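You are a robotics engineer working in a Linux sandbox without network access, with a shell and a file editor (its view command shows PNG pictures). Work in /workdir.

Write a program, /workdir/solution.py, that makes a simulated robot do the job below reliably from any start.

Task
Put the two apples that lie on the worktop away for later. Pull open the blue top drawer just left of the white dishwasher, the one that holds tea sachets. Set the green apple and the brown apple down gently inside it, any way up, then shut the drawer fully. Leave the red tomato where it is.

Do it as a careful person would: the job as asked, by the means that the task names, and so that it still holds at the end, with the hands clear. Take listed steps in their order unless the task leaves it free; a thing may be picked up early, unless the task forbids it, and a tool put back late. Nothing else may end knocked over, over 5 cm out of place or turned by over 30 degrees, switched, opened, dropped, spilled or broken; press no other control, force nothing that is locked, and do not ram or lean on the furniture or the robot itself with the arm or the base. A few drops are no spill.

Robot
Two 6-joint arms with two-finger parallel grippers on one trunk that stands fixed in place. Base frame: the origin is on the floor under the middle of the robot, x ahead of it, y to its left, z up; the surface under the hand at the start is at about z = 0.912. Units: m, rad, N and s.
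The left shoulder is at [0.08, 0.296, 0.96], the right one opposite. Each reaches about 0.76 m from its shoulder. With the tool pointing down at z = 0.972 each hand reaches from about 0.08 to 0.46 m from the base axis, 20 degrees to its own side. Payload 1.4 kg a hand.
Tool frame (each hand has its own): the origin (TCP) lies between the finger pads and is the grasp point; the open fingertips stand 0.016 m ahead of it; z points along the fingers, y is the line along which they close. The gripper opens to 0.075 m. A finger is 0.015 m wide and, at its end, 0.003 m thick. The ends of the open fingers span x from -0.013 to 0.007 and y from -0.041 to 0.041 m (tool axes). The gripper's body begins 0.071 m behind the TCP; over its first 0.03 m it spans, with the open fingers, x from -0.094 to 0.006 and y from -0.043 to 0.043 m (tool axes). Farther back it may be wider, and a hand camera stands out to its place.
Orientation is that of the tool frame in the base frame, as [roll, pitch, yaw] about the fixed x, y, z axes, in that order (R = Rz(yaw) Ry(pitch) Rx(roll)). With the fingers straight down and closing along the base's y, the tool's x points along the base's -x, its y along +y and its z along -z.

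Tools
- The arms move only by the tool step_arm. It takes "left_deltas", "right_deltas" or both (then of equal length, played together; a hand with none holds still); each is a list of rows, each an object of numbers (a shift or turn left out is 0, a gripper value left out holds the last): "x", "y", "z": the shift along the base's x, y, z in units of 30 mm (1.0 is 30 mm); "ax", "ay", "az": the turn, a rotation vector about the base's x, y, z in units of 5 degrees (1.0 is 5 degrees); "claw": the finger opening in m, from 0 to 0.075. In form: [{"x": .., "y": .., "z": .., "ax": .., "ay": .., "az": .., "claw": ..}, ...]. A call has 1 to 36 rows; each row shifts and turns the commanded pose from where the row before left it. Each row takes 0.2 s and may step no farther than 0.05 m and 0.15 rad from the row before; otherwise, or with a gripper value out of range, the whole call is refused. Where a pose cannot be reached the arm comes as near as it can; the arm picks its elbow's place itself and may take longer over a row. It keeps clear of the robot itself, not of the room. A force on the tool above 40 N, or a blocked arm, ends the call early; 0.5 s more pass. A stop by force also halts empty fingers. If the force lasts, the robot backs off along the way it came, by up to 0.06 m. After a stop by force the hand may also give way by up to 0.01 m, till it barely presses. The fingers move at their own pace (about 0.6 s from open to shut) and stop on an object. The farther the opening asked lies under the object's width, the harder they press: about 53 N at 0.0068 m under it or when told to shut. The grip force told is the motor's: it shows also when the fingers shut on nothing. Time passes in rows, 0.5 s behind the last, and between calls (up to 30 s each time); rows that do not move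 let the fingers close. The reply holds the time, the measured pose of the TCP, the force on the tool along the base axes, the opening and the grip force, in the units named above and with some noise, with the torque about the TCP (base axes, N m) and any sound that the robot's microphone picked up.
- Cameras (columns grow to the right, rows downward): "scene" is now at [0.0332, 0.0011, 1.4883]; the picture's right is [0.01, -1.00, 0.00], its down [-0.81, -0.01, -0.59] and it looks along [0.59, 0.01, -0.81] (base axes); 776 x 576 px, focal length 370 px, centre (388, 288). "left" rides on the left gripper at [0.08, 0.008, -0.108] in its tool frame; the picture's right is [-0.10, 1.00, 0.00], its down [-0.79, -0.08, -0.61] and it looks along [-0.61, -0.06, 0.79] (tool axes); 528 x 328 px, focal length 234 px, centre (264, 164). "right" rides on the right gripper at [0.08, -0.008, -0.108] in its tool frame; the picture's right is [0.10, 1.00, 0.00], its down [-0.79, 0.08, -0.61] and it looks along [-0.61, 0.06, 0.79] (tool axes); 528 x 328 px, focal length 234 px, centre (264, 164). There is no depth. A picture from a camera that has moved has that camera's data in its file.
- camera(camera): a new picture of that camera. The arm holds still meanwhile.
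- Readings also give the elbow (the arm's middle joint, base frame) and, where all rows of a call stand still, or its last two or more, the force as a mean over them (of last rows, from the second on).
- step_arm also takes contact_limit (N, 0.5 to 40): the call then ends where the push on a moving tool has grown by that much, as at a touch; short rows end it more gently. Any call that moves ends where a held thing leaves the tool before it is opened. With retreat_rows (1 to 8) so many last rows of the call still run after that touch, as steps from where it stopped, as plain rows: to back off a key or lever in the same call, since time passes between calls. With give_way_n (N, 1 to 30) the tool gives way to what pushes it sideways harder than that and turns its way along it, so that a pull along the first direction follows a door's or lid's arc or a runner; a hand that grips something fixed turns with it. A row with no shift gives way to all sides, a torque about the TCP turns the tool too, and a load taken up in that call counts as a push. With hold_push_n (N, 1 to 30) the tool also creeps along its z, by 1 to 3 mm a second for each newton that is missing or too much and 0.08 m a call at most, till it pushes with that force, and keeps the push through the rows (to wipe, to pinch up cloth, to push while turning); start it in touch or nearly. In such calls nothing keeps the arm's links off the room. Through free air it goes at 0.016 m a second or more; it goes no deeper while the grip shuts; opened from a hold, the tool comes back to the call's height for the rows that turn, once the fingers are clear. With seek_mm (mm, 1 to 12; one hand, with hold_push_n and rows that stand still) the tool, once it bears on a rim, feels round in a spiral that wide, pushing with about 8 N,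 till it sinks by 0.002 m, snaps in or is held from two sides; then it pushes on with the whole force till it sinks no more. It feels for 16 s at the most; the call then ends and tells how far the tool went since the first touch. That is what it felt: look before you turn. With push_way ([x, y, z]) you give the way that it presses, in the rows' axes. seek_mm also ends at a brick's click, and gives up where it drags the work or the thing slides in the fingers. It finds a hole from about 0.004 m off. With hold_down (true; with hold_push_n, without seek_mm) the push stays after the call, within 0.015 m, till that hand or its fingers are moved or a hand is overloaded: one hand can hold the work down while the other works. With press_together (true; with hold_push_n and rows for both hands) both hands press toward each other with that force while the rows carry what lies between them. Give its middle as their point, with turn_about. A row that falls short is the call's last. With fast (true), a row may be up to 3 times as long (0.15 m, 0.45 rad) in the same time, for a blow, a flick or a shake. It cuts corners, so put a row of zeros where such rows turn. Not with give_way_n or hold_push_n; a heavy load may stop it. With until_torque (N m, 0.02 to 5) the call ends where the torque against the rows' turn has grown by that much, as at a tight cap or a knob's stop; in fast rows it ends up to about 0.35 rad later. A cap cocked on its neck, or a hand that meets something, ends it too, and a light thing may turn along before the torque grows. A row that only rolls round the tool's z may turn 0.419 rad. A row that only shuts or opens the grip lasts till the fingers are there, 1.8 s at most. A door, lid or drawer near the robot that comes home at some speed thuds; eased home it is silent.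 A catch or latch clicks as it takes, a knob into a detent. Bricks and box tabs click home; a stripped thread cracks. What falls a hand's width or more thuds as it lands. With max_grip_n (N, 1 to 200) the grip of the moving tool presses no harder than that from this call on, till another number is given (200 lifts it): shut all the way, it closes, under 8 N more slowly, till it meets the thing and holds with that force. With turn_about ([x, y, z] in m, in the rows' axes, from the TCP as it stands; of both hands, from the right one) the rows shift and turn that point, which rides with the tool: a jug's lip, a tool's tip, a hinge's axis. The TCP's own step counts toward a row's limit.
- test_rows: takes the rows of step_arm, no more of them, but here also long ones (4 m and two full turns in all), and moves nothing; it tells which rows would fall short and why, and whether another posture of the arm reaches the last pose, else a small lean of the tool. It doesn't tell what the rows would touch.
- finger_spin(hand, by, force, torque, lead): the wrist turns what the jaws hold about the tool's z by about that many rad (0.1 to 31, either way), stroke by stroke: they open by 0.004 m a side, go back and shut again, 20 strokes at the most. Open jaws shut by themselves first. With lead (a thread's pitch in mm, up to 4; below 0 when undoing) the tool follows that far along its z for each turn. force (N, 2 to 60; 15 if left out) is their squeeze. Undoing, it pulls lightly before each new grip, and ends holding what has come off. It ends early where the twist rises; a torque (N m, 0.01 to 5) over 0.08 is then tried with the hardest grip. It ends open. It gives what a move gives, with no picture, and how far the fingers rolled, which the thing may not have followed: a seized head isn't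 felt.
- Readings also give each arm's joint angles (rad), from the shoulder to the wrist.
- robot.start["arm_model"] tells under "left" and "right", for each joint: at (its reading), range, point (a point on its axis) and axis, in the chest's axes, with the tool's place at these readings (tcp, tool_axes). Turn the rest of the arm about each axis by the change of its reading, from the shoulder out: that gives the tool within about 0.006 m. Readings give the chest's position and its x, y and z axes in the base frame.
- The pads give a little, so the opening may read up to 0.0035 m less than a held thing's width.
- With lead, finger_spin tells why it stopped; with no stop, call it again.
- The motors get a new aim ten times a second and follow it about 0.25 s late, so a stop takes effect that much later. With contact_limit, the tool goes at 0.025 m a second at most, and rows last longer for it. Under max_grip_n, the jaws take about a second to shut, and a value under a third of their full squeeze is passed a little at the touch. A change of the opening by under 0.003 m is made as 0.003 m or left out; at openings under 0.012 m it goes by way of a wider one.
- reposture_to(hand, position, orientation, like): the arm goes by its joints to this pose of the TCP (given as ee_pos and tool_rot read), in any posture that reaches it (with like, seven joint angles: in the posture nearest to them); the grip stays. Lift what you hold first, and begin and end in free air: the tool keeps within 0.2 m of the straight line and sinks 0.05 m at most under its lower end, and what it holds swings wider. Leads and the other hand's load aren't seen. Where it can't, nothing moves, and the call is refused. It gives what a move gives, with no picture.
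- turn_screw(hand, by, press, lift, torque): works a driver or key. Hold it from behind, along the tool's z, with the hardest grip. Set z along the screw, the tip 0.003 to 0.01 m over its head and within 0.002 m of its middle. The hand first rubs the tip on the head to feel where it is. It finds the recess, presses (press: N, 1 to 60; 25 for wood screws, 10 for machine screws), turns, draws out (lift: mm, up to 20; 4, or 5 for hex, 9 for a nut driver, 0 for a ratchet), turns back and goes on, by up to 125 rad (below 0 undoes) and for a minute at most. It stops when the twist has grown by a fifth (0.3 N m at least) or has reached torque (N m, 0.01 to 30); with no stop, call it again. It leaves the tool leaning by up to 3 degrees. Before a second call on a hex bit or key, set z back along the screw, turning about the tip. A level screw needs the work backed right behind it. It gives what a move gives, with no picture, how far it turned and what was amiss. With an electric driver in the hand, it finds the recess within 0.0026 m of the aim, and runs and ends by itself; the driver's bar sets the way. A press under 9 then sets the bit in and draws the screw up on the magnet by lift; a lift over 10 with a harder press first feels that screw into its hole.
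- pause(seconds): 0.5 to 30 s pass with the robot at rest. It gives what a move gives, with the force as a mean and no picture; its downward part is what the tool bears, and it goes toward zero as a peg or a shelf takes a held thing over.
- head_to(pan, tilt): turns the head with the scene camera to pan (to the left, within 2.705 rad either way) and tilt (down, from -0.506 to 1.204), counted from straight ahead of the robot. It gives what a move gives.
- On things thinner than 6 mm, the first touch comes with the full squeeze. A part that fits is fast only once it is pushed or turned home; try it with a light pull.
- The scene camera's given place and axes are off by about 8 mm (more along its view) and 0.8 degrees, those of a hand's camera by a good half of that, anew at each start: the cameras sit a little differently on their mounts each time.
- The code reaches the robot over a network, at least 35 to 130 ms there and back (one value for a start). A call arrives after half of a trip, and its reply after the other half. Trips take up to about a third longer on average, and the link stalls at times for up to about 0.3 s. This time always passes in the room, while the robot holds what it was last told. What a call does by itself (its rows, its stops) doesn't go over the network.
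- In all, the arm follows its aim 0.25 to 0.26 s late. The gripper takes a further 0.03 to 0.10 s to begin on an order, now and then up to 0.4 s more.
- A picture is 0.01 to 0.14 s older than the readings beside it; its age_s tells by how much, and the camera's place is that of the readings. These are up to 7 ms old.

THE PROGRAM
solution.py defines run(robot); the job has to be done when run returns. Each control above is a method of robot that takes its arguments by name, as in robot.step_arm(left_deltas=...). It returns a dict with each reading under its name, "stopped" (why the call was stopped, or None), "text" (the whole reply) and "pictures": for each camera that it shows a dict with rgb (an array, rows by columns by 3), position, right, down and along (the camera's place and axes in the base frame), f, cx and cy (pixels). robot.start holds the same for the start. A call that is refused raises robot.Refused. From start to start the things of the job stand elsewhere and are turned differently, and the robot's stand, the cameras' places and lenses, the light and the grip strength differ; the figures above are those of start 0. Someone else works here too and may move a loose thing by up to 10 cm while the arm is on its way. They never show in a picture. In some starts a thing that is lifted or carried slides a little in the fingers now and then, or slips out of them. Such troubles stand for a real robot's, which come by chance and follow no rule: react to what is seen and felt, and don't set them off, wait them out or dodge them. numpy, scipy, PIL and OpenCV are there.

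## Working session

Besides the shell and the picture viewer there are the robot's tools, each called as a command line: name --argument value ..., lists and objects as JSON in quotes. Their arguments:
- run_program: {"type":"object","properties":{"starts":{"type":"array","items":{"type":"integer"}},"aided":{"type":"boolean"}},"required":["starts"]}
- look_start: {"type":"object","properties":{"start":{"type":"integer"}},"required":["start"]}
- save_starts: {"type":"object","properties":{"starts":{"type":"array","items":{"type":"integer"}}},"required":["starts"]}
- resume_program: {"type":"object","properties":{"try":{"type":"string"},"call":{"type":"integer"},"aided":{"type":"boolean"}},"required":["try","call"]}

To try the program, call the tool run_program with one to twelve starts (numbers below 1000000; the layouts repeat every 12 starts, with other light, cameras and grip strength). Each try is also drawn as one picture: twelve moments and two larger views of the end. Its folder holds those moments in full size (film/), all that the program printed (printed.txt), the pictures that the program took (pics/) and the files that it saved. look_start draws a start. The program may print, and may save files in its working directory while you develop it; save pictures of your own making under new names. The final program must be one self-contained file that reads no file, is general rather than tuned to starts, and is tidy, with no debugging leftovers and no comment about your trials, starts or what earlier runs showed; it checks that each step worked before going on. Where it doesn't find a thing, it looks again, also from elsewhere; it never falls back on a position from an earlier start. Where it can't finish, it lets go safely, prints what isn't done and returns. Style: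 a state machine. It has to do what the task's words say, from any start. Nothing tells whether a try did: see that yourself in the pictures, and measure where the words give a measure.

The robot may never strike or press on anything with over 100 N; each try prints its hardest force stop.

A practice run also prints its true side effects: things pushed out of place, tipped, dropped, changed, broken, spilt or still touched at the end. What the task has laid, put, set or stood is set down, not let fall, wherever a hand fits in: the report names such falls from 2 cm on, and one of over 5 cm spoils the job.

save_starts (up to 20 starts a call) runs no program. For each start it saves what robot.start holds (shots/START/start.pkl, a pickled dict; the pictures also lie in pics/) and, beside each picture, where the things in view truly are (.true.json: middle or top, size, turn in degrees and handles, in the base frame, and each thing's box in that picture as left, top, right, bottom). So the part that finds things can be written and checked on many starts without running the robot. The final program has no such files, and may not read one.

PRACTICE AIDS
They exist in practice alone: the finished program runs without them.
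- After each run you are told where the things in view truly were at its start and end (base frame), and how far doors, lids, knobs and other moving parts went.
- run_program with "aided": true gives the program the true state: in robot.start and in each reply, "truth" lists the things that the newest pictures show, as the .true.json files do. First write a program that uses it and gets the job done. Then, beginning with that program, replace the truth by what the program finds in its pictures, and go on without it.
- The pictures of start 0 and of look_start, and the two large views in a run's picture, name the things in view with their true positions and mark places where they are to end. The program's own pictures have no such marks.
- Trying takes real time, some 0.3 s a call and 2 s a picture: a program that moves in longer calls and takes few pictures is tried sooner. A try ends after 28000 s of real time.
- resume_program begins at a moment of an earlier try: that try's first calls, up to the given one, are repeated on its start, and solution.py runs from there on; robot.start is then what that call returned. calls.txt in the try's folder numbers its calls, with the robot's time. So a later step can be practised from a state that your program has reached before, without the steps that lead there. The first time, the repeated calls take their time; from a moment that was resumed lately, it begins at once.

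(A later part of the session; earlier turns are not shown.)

View /workdir/runs/026_start103/pics/149_scene.png

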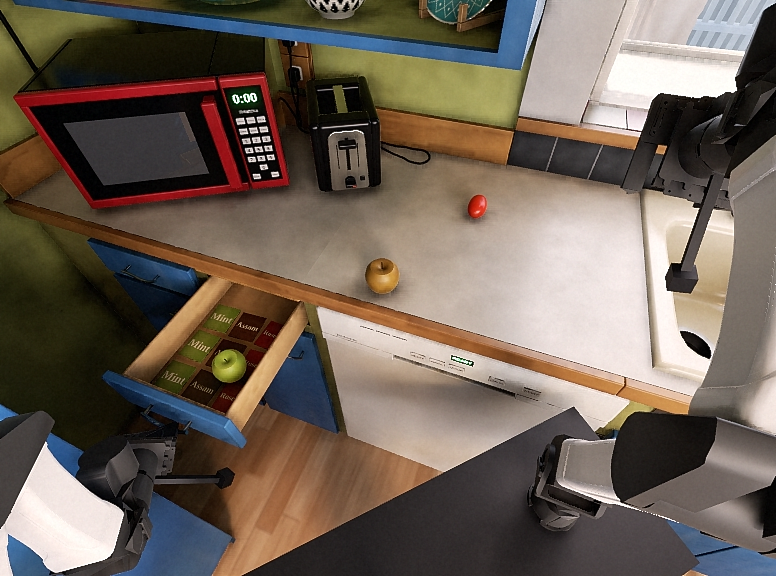

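```bash
cd /workdir && for r in runs/02[456]_*; do echo == $r; grep -B4 "apples_in_drawer" $r/log.txt | grep -E "apples_in_drawer" | cut -c1-170; done; cat dev/hooks.py; cat dev/lp.py
```

```text
== runs/024_start1
    apples_in_drawer ({'green apple': ([-0.045, -0.036,  0.783])}, [1.0, 0.35]) 0.2s
    apples_in_drawer ({'green apple': ([-0.045, -0.036,  0.783]), 'brown apple': ([-0.144, -0.036,  0.783])}, [1.0, 0.63]) 0.3s
    apples_in_drawer ({}, [1.0, 0.63]) 0.0s
== runs/024_start10
    apples_in_drawer ({}, [0.19, 0.21]) 0.2s
    apples_in_drawer ({'green apple': ([-0.087,  0.054,  0.783])}, [0.79, 0.38]) 0.2s
    apples_in_drawer ({'green apple': ([-0.087,  0.054,  0.783]), 'brown apple': ([-0.054, -0.042,  0.783])}, [0.82, 0.6]) 0.2s
    apples_in_drawer ({}, [0.82, 0.6]) 0.0s
== runs/024_start2
    apples_in_drawer ({'green apple': ([-0.064,  0.081,  0.783])}, [0.73, 0.23]) 0.2s
    apples_in_drawer ({'green apple': ([-0.064,  0.078,  0.783])}, [0.75, 0.23]) 0.2s
    apples_in_drawer ({'green apple': ([-0.064,  0.081,  0.783]), 'brown apple': ([-0.166, -0.009,  0.783])}, [0.71, 0.75]) 0.2s
    apples_in_drawer ({}, [0.71, 0.75]) 0.0s
== runs/024_start6
    apples_in_drawer ({'green apple': ([-0.046, -0.036,  0.783])}, [0.99, 0.32]) 0.3s
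    apples_in_drawer ({'green apple': ([-0.025, -0.033,  0.783]), 'brown apple': ([-0.121, -0.039,  0.783])}, [0.99, 0.88]) 0.2s
    apples_in_drawer ({}, [0.99, 0.88]) 0.0s
== runs/025_start0
    apples_in_drawer ({'green apple': ([-0.047, -0.036,  0.783])}, [1.0, 0.38]) 0.2s
    apples_in_drawer ({'green apple': ([-0.047, -0.033,  0.783]), 'brown apple': ([-0.14 , -0.039,  0.783])}, [1.0, 0.82]) 0.3s
    apples_in_drawer ({}, [1.0, 0.82]) 0.0s
== runs/025_start11
    apples_in_drawer ({'green apple': ([-0.045, -0.039,  0.783])}, [1.0, 0.52]) 0.2s
    apples_in_drawer ({'green apple': ([-0.045, -0.039,  0.783]), 'brown apple': ([-0.141, -0.042,  0.783])}, [0.99, 0.68]) 0.2s
    apples_in_drawer ({}, [0.99, 0.68]) 0.0s
== runs/025_start3
    apples_in_drawer ({'green apple': ([-0.048, -0.042,  0.783])}, [1.0, 0.36]) 0.2s
    apples_in_drawer ({'green apple': ([-0.05 , -0.039,  0.783]), 'brown apple': ([-0.14 , -0.045,  0.783])}, [1.0, 0.75]) 0.2s
    apples_in_drawer ({}, [1.0, 0.75]) 0.0s
== runs/025_start4
    apples_in_drawer ({}, [0.06, 0.13]) 0.2s
    apples_in_drawer ({'green apple': ([-0.049, -0.045,  0.783])}, [1.0, 0.37]) 0.3s
    apples_in_drawer ({'green apple': ([-0.052, -0.045,  0.783]), 'brown apple': ([-0.139, -0.045,  0.783])}, [1.0, 0.86]) 0.2s
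    apples_in_drawer ({}, [1.0, 0.86]) 0.0s
== runs/025_start5
    apples_in_drawer ({'green apple': ([-0.081,  0.054,  0.783])}, [0.85, 0.39]) 0.2s
    apples_in_drawer ({'green apple': ([-0.081,  0.054,  0.783])}, [0.81, 0.39]) 0.2s
    apples_in_drawer ({'green apple': ([-0.081,  0.054,  0.783])}, [0.85, 0.34]) 0.2s
    apples_in_drawer ({'green apple': ([-0.076,  0.057,  0.783]), 'brown apple': ([-0.061, -0.036,  0.783])}, [0.82, 0.64]) 0.1s
    apples_in_drawer ({}, [0.82, 0.64]) 0.0s
== runs/025_start8
    apples_in_drawer ({}, [0.04, 0.07]) 0.2s
    apples_in_drawer ({'green apple': ([-0.052, -0.036,  0.783])}, [1.0, 0.35]) 0.3s
    apples_in_drawer ({'green apple': ([-0.049, -0.036,  0.783]), 'brown apple': ([-0.145, -0.039,  0.783])}, [1.0, 0.78]) 0.2s
    apples_in_drawer ({}, [1.0, 0.78]) 0.0s
== runs/025_start9
    apples_in_drawer ({'green apple': ([-0.047, -0.033,  0.783])}, [0.99, 0.44]) 0.2s
    apples_in_drawer ({'green apple': ([-0.05 , -0.033,  0.783])}, [0.99, 0.39]) 0.2s
    apples_in_drawer ({'green apple': ([-0.05 , -0.03 ,  0.783]), 'brown apple': ([-0.143, -0.039,  0.783])}, [0.99, 0.76]) 0.2s
    apples_in_drawer ({}, [0.99, 0.76]) 0.0s
== runs/026_start103
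    apples_in_drawer ({}, [0.15, 0.14]) 0.2s
    apples_in_drawer ({}, [0.16, 0.16]) 0.2s
    apples_in_drawer ({}, [0.13, 0.15]) 0.2s
    apples_in_drawer ({'green apple': ([-0.129, -0.042,  0.783])}, [1.0, 0.48]) 0.2s
    apples_in_drawer ({'green apple': ([-0.127, -0.042,  0.783])}, [1.0, 0.49]) 0.2s
    apples_in_drawer ({'green apple': ([-0.126, -0.039,  0.783])}, [1.0, 0.55]) 0.2s
    apples_in_drawer ({'green apple': ([-0.126, -0.042,  0.783])}, [1.0, 0.5]) 0.2s
    apples_in_drawer ({'green apple': ([-0.129, -0.042,  0.783])}, [1.0, 0.51]) 0.2s
    apples_in_drawer ({'green apple': ([-0.126, -0.042,  0.783]), 'brown apple': ([-0.189, -0.024,  0.783])}, [1.0, 0.58]) 0.2s
    apples_in_drawer ({}, [1.0, 0.58]) 0.0s
== runs/026_start113
    apples_in_drawer ({}, [0.31, 0.26]) 0.2s
    apples_in_drawer ({}, [0.2, 0.18]) 0.1s
    apples_in_drawer ({}, [0.17, 0.16]) 0.2s
    apples_in_drawer ({'green apple': ([-0.06 , -0.045,  0.783])}, [1.0, 0.38]) 0.2s
    apples_in_drawer ({'green apple': ([-0.062, -0.045,  0.783])}, [0.99, 0.44]) 0.2s
    apples_in_drawer ({'green apple': ([-0.058, -0.045,  0.783])}, [1.0, 0.45]) 0.2s
    apples_in_drawer ({'green apple': ([-0.061, -0.045,  0.783])}, [1.0, 0.35]) 0.2s
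    apples_in_drawer ({'green apple': ([-0.061, -0.045,  0.783])}, [0.99, 0.4]) 0.2s
    apples_in_drawer ({'green apple': ([-0.06 , -0.042,  0.783])}, [0.99, 0.42]) 0.2s
    apples_in_drawer ({'green apple': ([-0.062, -0.045,  0.783])}, [1.0, 0.52]) 0.1s
    apples_in_drawer ({'green apple': ([-0.057, -0.042,  0.783])}, [0.97, 0.43]) 0.2s
    apples_in_drawer ({'green apple': ([-0.061, -0.042,  0.783])}, [0.99, 0.46]) 0.2s
    apples_in_drawer ({'green apple': ([-0.058, -0.042,  0.783])}, [0.98, 0.34]) 0.1s
    apples_in_drawer ({'green apple': ([-0.06 , -0.045,  0.783]), 'brown apple': ([-0.078,  0.021,  0.783])}, [1.0, 0.67]) 0.2s
    apples_in_drawer ({}, [1.0, 0.67]) 0.0s


# ======================= development logging (not part of the final program) =======================
import pickle as _pickle, time as _time, sys as _sys, traceback as _tb
np.set_printoptions(precision=4, suppress=True, linewidth=200)
_LOG = open("log.txt", "w"); _PICS = []; _JOB = [None]
_print = print
def _say(*a): _print(" ".join(map(str, a)).replace("np.float64", "").replace("np.float32", "").replace("array", ""), file=_LOG, flush=True)
def print(*a): _print(*a); _say("PRINT", *a)
class _Spy:
    def __init__(s, r): s.r = r; s.start = r.start; s.Refused = r.Refused; s.n = 0; s.last = r.start
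    def __getattr__(s, name):
        f = getattr(s.r, name)
        def call(**kw):
            out = f(**kw); s.n += 1; j = _JOB[0]; k = j.kitchen
            fr = _sys._getframe(1); names = []
            while fr and len(names) < 3:
                if fr.f_locals.get("self") is j: names.append(fr.f_code.co_name)
                fr = fr.f_back
            tag = f"{s.n} {'<'.join(names[:-1] if names[-1:]==['run'] else names)}"
            if name == "camera":
                tr = {t["name"]: t for t in out.get("truth", [])}
                _PICS.append(dict(n=s.n, tag=tag, camera=kw["camera"], shot=out["pictures"][kw["camera"]], truth=tr, readings={a: b for a, b in s.last.items() if a not in ("pictures", "truth")},
                                  kitchen=k and (k.origin, k.heading), mounting=dict(j.rig.mounting), opening=j.opening, fruit=dict(j.fruit), offset=np.array(j.handle_offset), errors={h: a.errors for h, a in j.rig.arms.items()}))
                _say(tag, "camera", kw["camera"], k and [(n[:6], k.from_base(np.array(t["centre"])).round(3).tolist()) for n, t in tr.items() if "apple" in n or n == "toaster drawer"])
            else:
                for h in HANDS:
                    rows = kw.get(h + "_deltas")
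                    if rows:
                        d = np.array([[r.get(a, 0) for a in "xyz"] for r in rows]).sum(0) * 0.03
                        p = np.array(out[h + "_ee_pos"]); dp = p - s.last[h + "_ee_pos"]
                        p = j.rig.arms[h].pose(Arm(h).joints_for(p, Rotation.from_euler("xyz", out[h + "_tool_rot"]).as_matrix())[0])[0]
                        _say(tag, f"t{out['t']:.0f}", h[0], len(rows), "at", k.from_base(p), "cmd", (d @ k.axes * 1000).round(1), "got", (dp @ k.axes * 1000).round(1), "F", (np.array(out[h + "_contact_force"]) @ k.axes).round(0),
                             "w", out[h + "_width"], out[h + "_grip_force"], {a: b for a, b in kw.items() if "deltas" not in a} or "", out["stopped"] or "", out.get("sound") or "")
                if name != "test_rows": s.last = out
            return out
        return call
def _watch(name, show):
    f = globals()[name]
    def g(*a, **kw):
        t = _time.process_time(); out = f(*a, **kw); _say("   ", name, show(out, *a), f"{_time.process_time() - t:.1f}s"); return out
    globals()[name] = g
_kb = lambda v: None if v is None else _JOB[0].kitchen.from_base(v)
_watch("find_kitchen", lambda o, *a: (o[0].origin, np.degrees(o[0].heading), o[2]))
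_watch("hand_mounting", lambda o, *a: (o[0][:3] * 1000, o[1]))
_watch("fruit_on_worktop", lambda o, *a: {n: _kb(v) for n, v in o.items()})
_watch("apple_near", lambda o, *a: (_kb(o), None if o is None else (o - _JOB[0].rig.pose(_JOB[0].hand)[0]) @ _JOB[0].rig.pose(_JOB[0].hand)[1], getattr(apple_near, "score", "")))
_watch("front_seen", lambda o, *a: (None if o is None else ((o[0] @ a[2][1] * 1000).round(1), np.degrees(o[1] @ a[2][1]).round(1)), front_seen.score))
_cal = Rig.calibrate
def _calibrate(rig, hand, landmark, seen, known, spread):
    out = _cal(rig, hand, landmark, seen, known, spread); m = lambda v: (np.reshape(v - known, (-1, 3)).mean(0) @ _JOB[0].kitchen.axes * 1000).round()
    _say("    calibrate", hand, m(seen), "->", m(out), np.degrees(rig.arms[hand].errors[:6]).round(1), (rig.arms[hand].errors[6:] * 1000).round(), spread); return out
_pull = Pull.__init__
def _pull_init(s, space):
    t = _time.process_time(); _pull(s, space); _say("    Pull", s.hand, round(s.length, 2), s.side, s.hold, np.degrees([s.tilts[0], s.tilts[-1], s.slants[0], s.slants[-1]]).round(), f"{_time.process_time() - t:.1f}s")
Pull.__init__ = _pull_init
Rig.calibrate = _calibrate
_watch("drawer_gap", lambda o, *a: (o, getattr(drawer_gap, "score", "")))
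_watch("apples_in_drawer", lambda o, *a: ({n: _kb(v) for n, v in o.items()}, getattr(apples_in_drawer, "score", "")))
_watch("drawer_opening", lambda o, *a: (o, _JOB[0].opening))
_watch("drawer_spot", lambda o, *a: (a[0].arm.hand, _kb(o[0]), round(o[1], 3)))
_watch("relay_spot", lambda o, *a: (a[0].arm.hand, _kb(o[0]), round(o[1], 3)))
_watch("route", lambda o, *a: None if o is None else (o[-1].round(2), round(float(a[0].clearance(o, *a[3:]).min()), 3), (_kb(a[0].arm.pose(o[np.linspace(0, len(o) - 1, 6).astype(int)])[0]) * 1000).round().astype(int).tolist() if len(a) > 4 else ""))
def run(robot):
    job = _JOB[0] = Job(_Spy(robot))
    try:
        job.run()
    except Exception:
        _say(_tb.format_exc()); print(_tb.format_exc()[-600:])
    finally:
        _pickle.dump(_PICS, open("pics.pkl", "wb"))
from tk import *
def load(run):
    out=[]
    for e in pickle.load(open(glob.glob(f'/workdir/runs/{run}*/pics.pkl')[0] if '/' not in run else run,'rb')):
        if e['kitchen'] is None: continue
        e['k']=Kitchen(*e['kitchen'][0][:2],e['kitchen'][1]);out.append(e)
    for e in out:
        p=mk(e['readings'],e['shot']) if e['camera']=='scene' else Picture(e['shot'])
        e['raw']=Picture(e['shot']);p.remount(out[-1]['mounting'][e['camera']]);e['p']=p
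    return out
def show(p,scale=1,gamma=0.6,pts=(),crop=None):
    im=cv2.resize((255*(p.rgb/255)**gamma).astype('u1'),None,fx=scale,fy=scale,interpolation=cv2.INTER_CUBIC)
    for i,P in enumerate(pts):
        for u in np.reshape(P,(-1,2)): cv2.circle(im,tuple(((u+.5)*scale).round().astype(int)),1,[(255,0,255),(0,255,255),(255,255,0)][i%3],-1)
    if crop is not None:
        u,r=crop;u=(np.array(u)*scale).astype(int);r=int(r*scale);im=np.pad(im,((r,r),(r,r),(0,0)))[u[1]:u[1]+2*r,u[0]:u[0]+2*r]
    return np.ascontiguousarray(im)
```

```bash
cd /workdir && cat src/b_vision.py; cat dev/tk.py; cat dev/build.sh dev/mk.sh dev/final.sh
```

```text
# ------------------------------------------------------------------------------------------ pictures

class Picture:
    """A camera picture with the place and axes (columns: right, down, along) it was taken from."""

    def __init__(self, shot):
        self.rgb = cv2.GaussianBlur(np.asarray(shot["rgb"], np.float32), (0, 0), 0.8)
        self.position = np.array(shot["position"], float)
        self.axes = Rotation.from_matrix(np.array([shot["right"], shot["down"], shot["along"]]).T).as_matrix()
        self.focal, self.centre = shot["f"], np.array([shot["cx"], shot["cy"]]) - 0.5
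        self.size = np.array(self.rgb.shape[1::-1])
        self.screen = (np.zeros((0, 3)), np.zeros(0))

    def pose(self, error=None):
        """The camera's place and axes, with a mounting error (shift and turn in its own axes) allowed for."""
        if error is None:
            return self.position, self.axes
        return self.position + self.axes @ error[:3], self.axes @ turn(error[3:6])

    def remount(self, error):
        self.position, self.axes = self.pose(error)

    def project(self, points, error=None):
        position, axes = self.pose(error)
        local = (points - position) @ axes
        return self.centre + self.focal * local[..., :2] / np.maximum(local[..., 2:], 1e-3)

    def ray(self, pixels):
        flat = (pixels - self.centre) / self.focal
        return unit(np.concatenate([flat, np.ones(flat.shape[:-1] + (1,))], -1) @ self.axes.T)

    def inside(self, pixels, border=2):
        return ((pixels >= border) & (pixels < self.size - 1 - border)).all(-1)

    def shows(self, points):
        """Which points lie in the picture and are not hidden by the robot's arms."""
        middles, radii = self.screen
        return self.inside(self.project(points)) & ~screened(self.position, points, middles, radii + 0.008)

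    def warmth(self):
        """About -0.5 on blue paint, 0.1 on grey and white, 0.5 on wood."""
        red, blue = self.rgb[..., 0], self.rgb[..., 2]
        return (red - blue) / (red + blue + 12)

    def brightness(self):
        return np.log(self.rgb.mean(-1) + 8)

    def colours(self):
        return np.log(self.rgb + 8)


def screened(eye, points, middles, radii):
    """Which points the spheres hide from the eye."""
    ways, far = unit(points - eye), norm(points - eye, axis=-1, keepdims=True)
    along = ways @ (middles - eye).T
    across = ((middles - eye) ** 2).sum(-1) - along ** 2
    return ((across < radii ** 2) & (along > 0) & (along < far)).any(-1)


def sample(image, pixels):
    if image.ndim == 3:
        return np.stack([sample(image[..., k], pixels) for k in range(image.shape[2])], -1)
    return map_coordinates(image, [pixels[..., 1], pixels[..., 0]], order=1, mode="nearest")


def line(first, last, count):
    return np.linspace(np.array(first, float), np.array(last, float), count)


def rise_across(image, pixels, normals):
    """How much an image rises along the normals; of a colour image, how much it changes either way."""
    along = normals[..., ::-1] * [1, -1]
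    rise = sum(sample(image, pixels + 1.5 * normals + k * along) - sample(image, pixels - 1.5 * normals + k * along)
               for k in (-2, 0, 2)) / 3
    return norm(rise, axis=-1) if image.ndim == 3 else rise


def steepest(image, pixels, normals, reach):
    """Where the image rises most along each normal, within `reach` pixels, and by how much."""
    steps = np.arange(-reach, reach + 0.01, 0.25)
    rise = rise_across(image, pixels[:, None] + steps[:, None] * normals[:, None], normals[:, None])
    best = rise.argmax(1)
    inner = (best > 0) & (best < len(steps) - 1)
    return pixels + steps[best, None] * normals, rise.max(1) * inner


def curve_normals(pixels):
    return unit(np.gradient(pixels, axis=-2) + 1e-9)[..., ::-1] * [1, -1]


def tolerant(misfit):
    """Misfits reshaped so that a least-squares fit pays little heed to the large ones."""
    return np.sign(misfit) * np.sqrt(np.log1p(misfit ** 2))


def evolve(fit, size, blurs, count):
    """Searches `size` values, each about 1 at most as a rule, for the best `fit(tries, blur)` as the blur wanes.

    Gives the values and their fit."""
    random = np.random.default_rng(0)
    tries = 1.2 * random.standard_normal((8 * count, size))
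    for blur in blurs:
        fits = fit(tries, blur)
        order = (0.003 * (tries ** 2).sum(-1) - fits).argsort()[:int(blur * count / 37)]
        best = tries[order]
        parents = best[random.integers(len(best), size=(3, count))]
        tries = parents[0] + 0.5 * (parents[1] - parents[2]) + 0.02 * blur * random.standard_normal((count, size))
    return best.mean(0), fits[order].mean()


# ------------------------------------------------------------------------------- finding the kitchen

# Patches of even colour (from, to, kind), for the rough search.
PATCHES = (
    ((0.024, -0.75, WORKTOP), (0.024, 0.3, WORKTOP), "wood"),
    ((0.016, -0.75, 0.895), (0.016, 0.3, 0.895), "wood"),
    ((0.07, -0.75, WORKTOP), (0.07, 0.2, WORKTOP), "pale"),
    ((0.53, -0.75, WORKTOP), (0.2, 0.0, WORKTOP), "pale"),
    ((0.02, -0.22, 0.82), (0.02, -0.22, 0.3), "pale"),
    ((0.02, -0.74, 0.82), (0.02, -0.74, 0.3), "pale"),
    ((0.02, -0.22, 0.82), (0.02, -0.74, 0.82), "pale"),
    ((FRONT, -0.11, 0.8), (FRONT, -0.11, 0.3), "blue"),
    ((FRONT, -0.11, 0.8), (FRONT, 0.35, 0.8), "blue"),
    ((FRONT, -0.86, 0.65), (FRONT, -0.86, 0.3), "blue"),
    ((-0.4, 0.045, 0.6), (-0.4, 0.045, 1.3), "blue"),
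    ((0.6, -0.43, 0.95), (0.6, -0.25, 0.95), "wood"),
)

# Straight edges: from, to, a way across the edge, and what rises that way. The kitchen's, then the robot's.
KITCHEN_EDGES = (
    ((0.032, -0.74, WORKTOP), (0.032, -0.2, WORKTOP), (-1, 0, 0), "warmth"),
    ((0.032, -0.2, WORKTOP), (0.032, 0.3, WORKTOP), (-1, 0, 0), "warmth"),
    ((0.018, -0.72, 0.874), (0.018, -0.24, 0.874), (0, 0, 1), "warmth"),
    ((0.0256, -0.1774, 0.2), (0.0256, -0.1774, 0.72), (0, 1, 0), "warmth"),
    ((0.038, -0.14, 0.35), (0.038, -0.14, 0.82), (0, -1, 0), "warmth"),
    ((0.595, -0.44, WORKTOP), (0.595, -0.28, WORKTOP), (1, 0, 0), "warmth"),
    ((0.601, -0.76, WORKTOP), (0.601, -0.48, WORKTOP), (-1, 0, 0), "brightness"),
    ((0.6, -0.465, 0.925), (0.6, -0.465, 1.0), (0, 1, 0), "warmth"),
    ((-0.362, 0.041, 0.7), (-0.362, 0.041, 1.4), (1, 0, 0), "warmth"),
    ((0.2844, -0.4, 1.2575), (0.2844, 0.3, 1.2575), (0, 0, -1), "warmth"),
)
ROBOT_EDGES = (
    ((0.162, -0.38, 0.8626), (0.162, 0.38, 0.8626), (1, 0, 0), "brightness"),
    ((-0.076, -0.4, 0.87), (-0.076, -0.12, 0.87), (-1, 0, 0), "warmth"),
    ((-0.076, 0.12, 0.87), (-0.076, 0.4, 0.87), (-1, 0, 0), "brightness"),
    ((-0.06, 0.423, 0.872), (0.14, 0.423, 0.872), (0, 1, 0), "brightness"),
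)
MOUNTING_SPREAD = np.array([0.004, 0.004, 0.008, 0.009, 0.009, 0.009])


def rough_kitchen(pictures):
    """Tries every heading and place of the kitchen and keeps the one whose colours fit best."""
    headings = degrees(-180, 179, 2.5)
    best = None
    maps = []
    for picture in pictures:
        warmth = cv2.blur(picture.warmth(), (5, 5))
        bright = picture.brightness() - np.median(picture.brightness())
        wood, blue = np.clip((warmth - 0.22) / 0.15, 0, 1), np.clip((-0.12 - warmth) / 0.15, 0, 1)
        pale = (1 - wood) * (1 - blue) * np.clip((bright + 0.3) / 0.3, 0, 1)
        maps.append({"wood": wood - 0.3, "blue": blue - 0.3, "pale": pale - 0.3})
    for stage in range(2):
        if best is None:
            tries = np.stack(grid(headings[abs(headings) < 2], np.arange(0.25, 0.75, 0.025),
                                  np.arange(-0.7, 0.9, 0.05)), -1)
        else:
            tries = best + np.stack(grid(degrees(-4, 4, 1), np.arange(-0.04, 0.041, 0.008),
                                         np.arange(-0.08, 0.081, 0.01)), -1)
        cos, sin = np.cos(tries[:, :1]), np.sin(tries[:, :1])
        score = np.zeros(len(tries))
        for first, last, kind in PATCHES:
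            d, l, z = line(first, last, 7).T
            d, l = d + tries[:, 1:2], l + tries[:, 2:3]
            points = np.stack([cos * d - sin * l, sin * d + cos * l, z + 0 * d], -1)
            for picture, kinds in zip(pictures, maps):
                pixels = picture.project(points)
                seen = picture.inside(pixels)
                column, row = (pixels * seen[..., None]).astype(int).transpose(2, 0, 1)
                score += (kinds[kind][row, column] * seen).sum(1)
        best = tries[score.argmax()]
    return Kitchen(*(turn(best[0] * UP)[:2, :2] @ best[1:]), best[0])


def edge_points(kitchen):
    """For each known edge: points on it in the base frame, the way across it, and what rises that way."""
    for first, last, across, rising in KITCHEN_EDGES:
        yield kitchen.to_base(line(first, last, 14)), kitchen.axes @ across, rising
    for first, last, across, rising in ROBOT_EDGES:
        yield line(first, last, 14), np.array(across, float), rising


def edge_normals(picture, points, across, error=None):
    """Pixels of points along a straight edge, and the unit normals that point to the side of `across`."""
    pixels = picture.project(points, error)
    normals = curve_normals(pixels)
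    side = ((picture.project(points + 0.001 * across, error) - pixels) * normals).sum(-1, keepdims=True)
    return pixels, normals * np.sign(side)


def find_kitchen(pictures):
    """Fits the kitchen's place and the head camera's mounting error to the edges in the pictures.

    Returns the kitchen, the error and the share of the visible edge points that agree with the fit."""
    rough = rough_kitchen(pictures)
    guess = np.array([0, 0, 0, 0, 0, 0, rough.origin[0], rough.origin[1], rough.heading])
    images = [{"warmth": p.warmth(), "brightness": 0.5 * p.brightness()} for p in pictures]
    for reach in (14, 8, 4, 3):
        matches, visible = [], 0
        for index, (points, across, rising) in enumerate(edge_points(Kitchen(*guess[6:]))):
            for picture, image in zip(pictures, images):
                pixels, normals = edge_normals(picture, points, across, guess)
                found, rise = steepest(image[rising], pixels, normals, reach)
                shown = picture.shows(points) & picture.inside(pixels, 5)
                good = shown & (rise > 0.08)
                visible += shown.sum() * (index < len(KITCHEN_EDGES))
                matches.append((index, picture, good, found[good], normals[good]))

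        def misfit(values):
            edges = [points for points, _, _ in edge_points(Kitchen(*values[6:]))]
            return [((picture.project(edges[index][good], values) - found) * normals).sum(-1)
                    for index, picture, good, found, normals in matches]

        def cost(values):
            off = np.concatenate(misfit(values)) / (reach / 5)
            return np.concatenate([tolerant(off), 2 * values[:6] / MOUNTING_SPREAD])

        guess = least_squares(cost, guess, x_scale=0.01, max_nfev=25).x
    agreeing = sum((abs(off) < 1.5).sum() for off, match in zip(misfit(guess), matches) if match[0] < len(KITCHEN_EDGES))
    return Kitchen(*guess[6:]), guess[:6], agreeing / max(visible, 150)
from sol import *
from util import room,truth,pickle,mont,loadpic
import time,glob,sys
np.set_printoptions(precision=4,suppress=True,linewidth=170)
def K(s):
    o,R=room(s);return Kitchen(o[0],o[1],np.arctan2(R[1,0],R[0,0]))
def pose(r,h): return np.array(r[h+'_ee_pos']),Rotation.from_euler('xyz',r[h+'_tool_rot']).as_matrix()
def mk(r,shot):
    p=Picture(shot);b=[body(h,joints_for(h,*pose(r,h))[0],OPEN) for h in HANDS]
    p.screen=(np.vstack([x[0] for x in b]),np.concatenate([x[1] for x in b]));return p
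def sets():
    for s in (24,25,26,29,30,34):
        st,L=pickle.load(open(f'../runs/007_start{s}/log.pkl','rb'))
        yield s,[mk(st,st['pictures']['scene'])]+[mk(r,c['pictures']['scene']) for r,c in L]
    for s in range(20):
        st=pickle.load(open(f'../shots/{s}/start.pkl','rb'));yield s,[mk(st,st['pictures']['scene'])]
def draw(p,k,err):
    im=cv2.resize((255*(p.rgb/255)**0.7).astype('u1'),None,fx=1,fy=1)
    for pts,a,r in edge_points(k):
        for u,s in zip(p.project(pts,err),p.shows(pts)):
            if s: cv2.circle(im,tuple(np.round(u).astype(int)),1,(255,0,255),-1)
    return im

def links(h,j):
    t,a,s=chain_links(j);return t+MOUNT[h],a,s+MOUNT[h]
def joints_for(h,p,a): return Arm(h).joints_for(p,a)
def body(h,j,w): return Arm(h).body(j,w)
if __name__=='__main__':
  for s,P in sets():
    t=time.time();r=rough_kitchen(P);t1=time.time();k,err,sh=find_kitchen(P);T=K(s)
    print(s,'rough',T.from_base(r.origin)[:2],round(np.degrees(r.heading-T.heading),1),'fine',T.from_base(k.origin)[:2],round(np.degrees(k.heading-T.heading),2),'err',(err[:3]*1000).round(),np.degrees(err[3:]).round(2),round(sh,2),round(t1-t,1),round(time.time()-t1,1))
    if s==29: mont([draw(p,k,err) for p in P[1:]],'m1.png',3,620)
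#!/bin/bash
cd /workdir; cat src/[a-e]_*.py > dev/sol.py
#!/bin/bash
cd /workdir; dev/build.sh; cat dev/sol.py dev/hooks.py > solution.py; python3 -m py_compile solution.py
#!/bin/bash
cd /workdir; cat src/[a-e]_*.py | grep -v '# DEV$' > solution.py; python3 -m py_compile solution.py; awk 'length>120{print FILENAME": "FNR": "length}' solution.py
```

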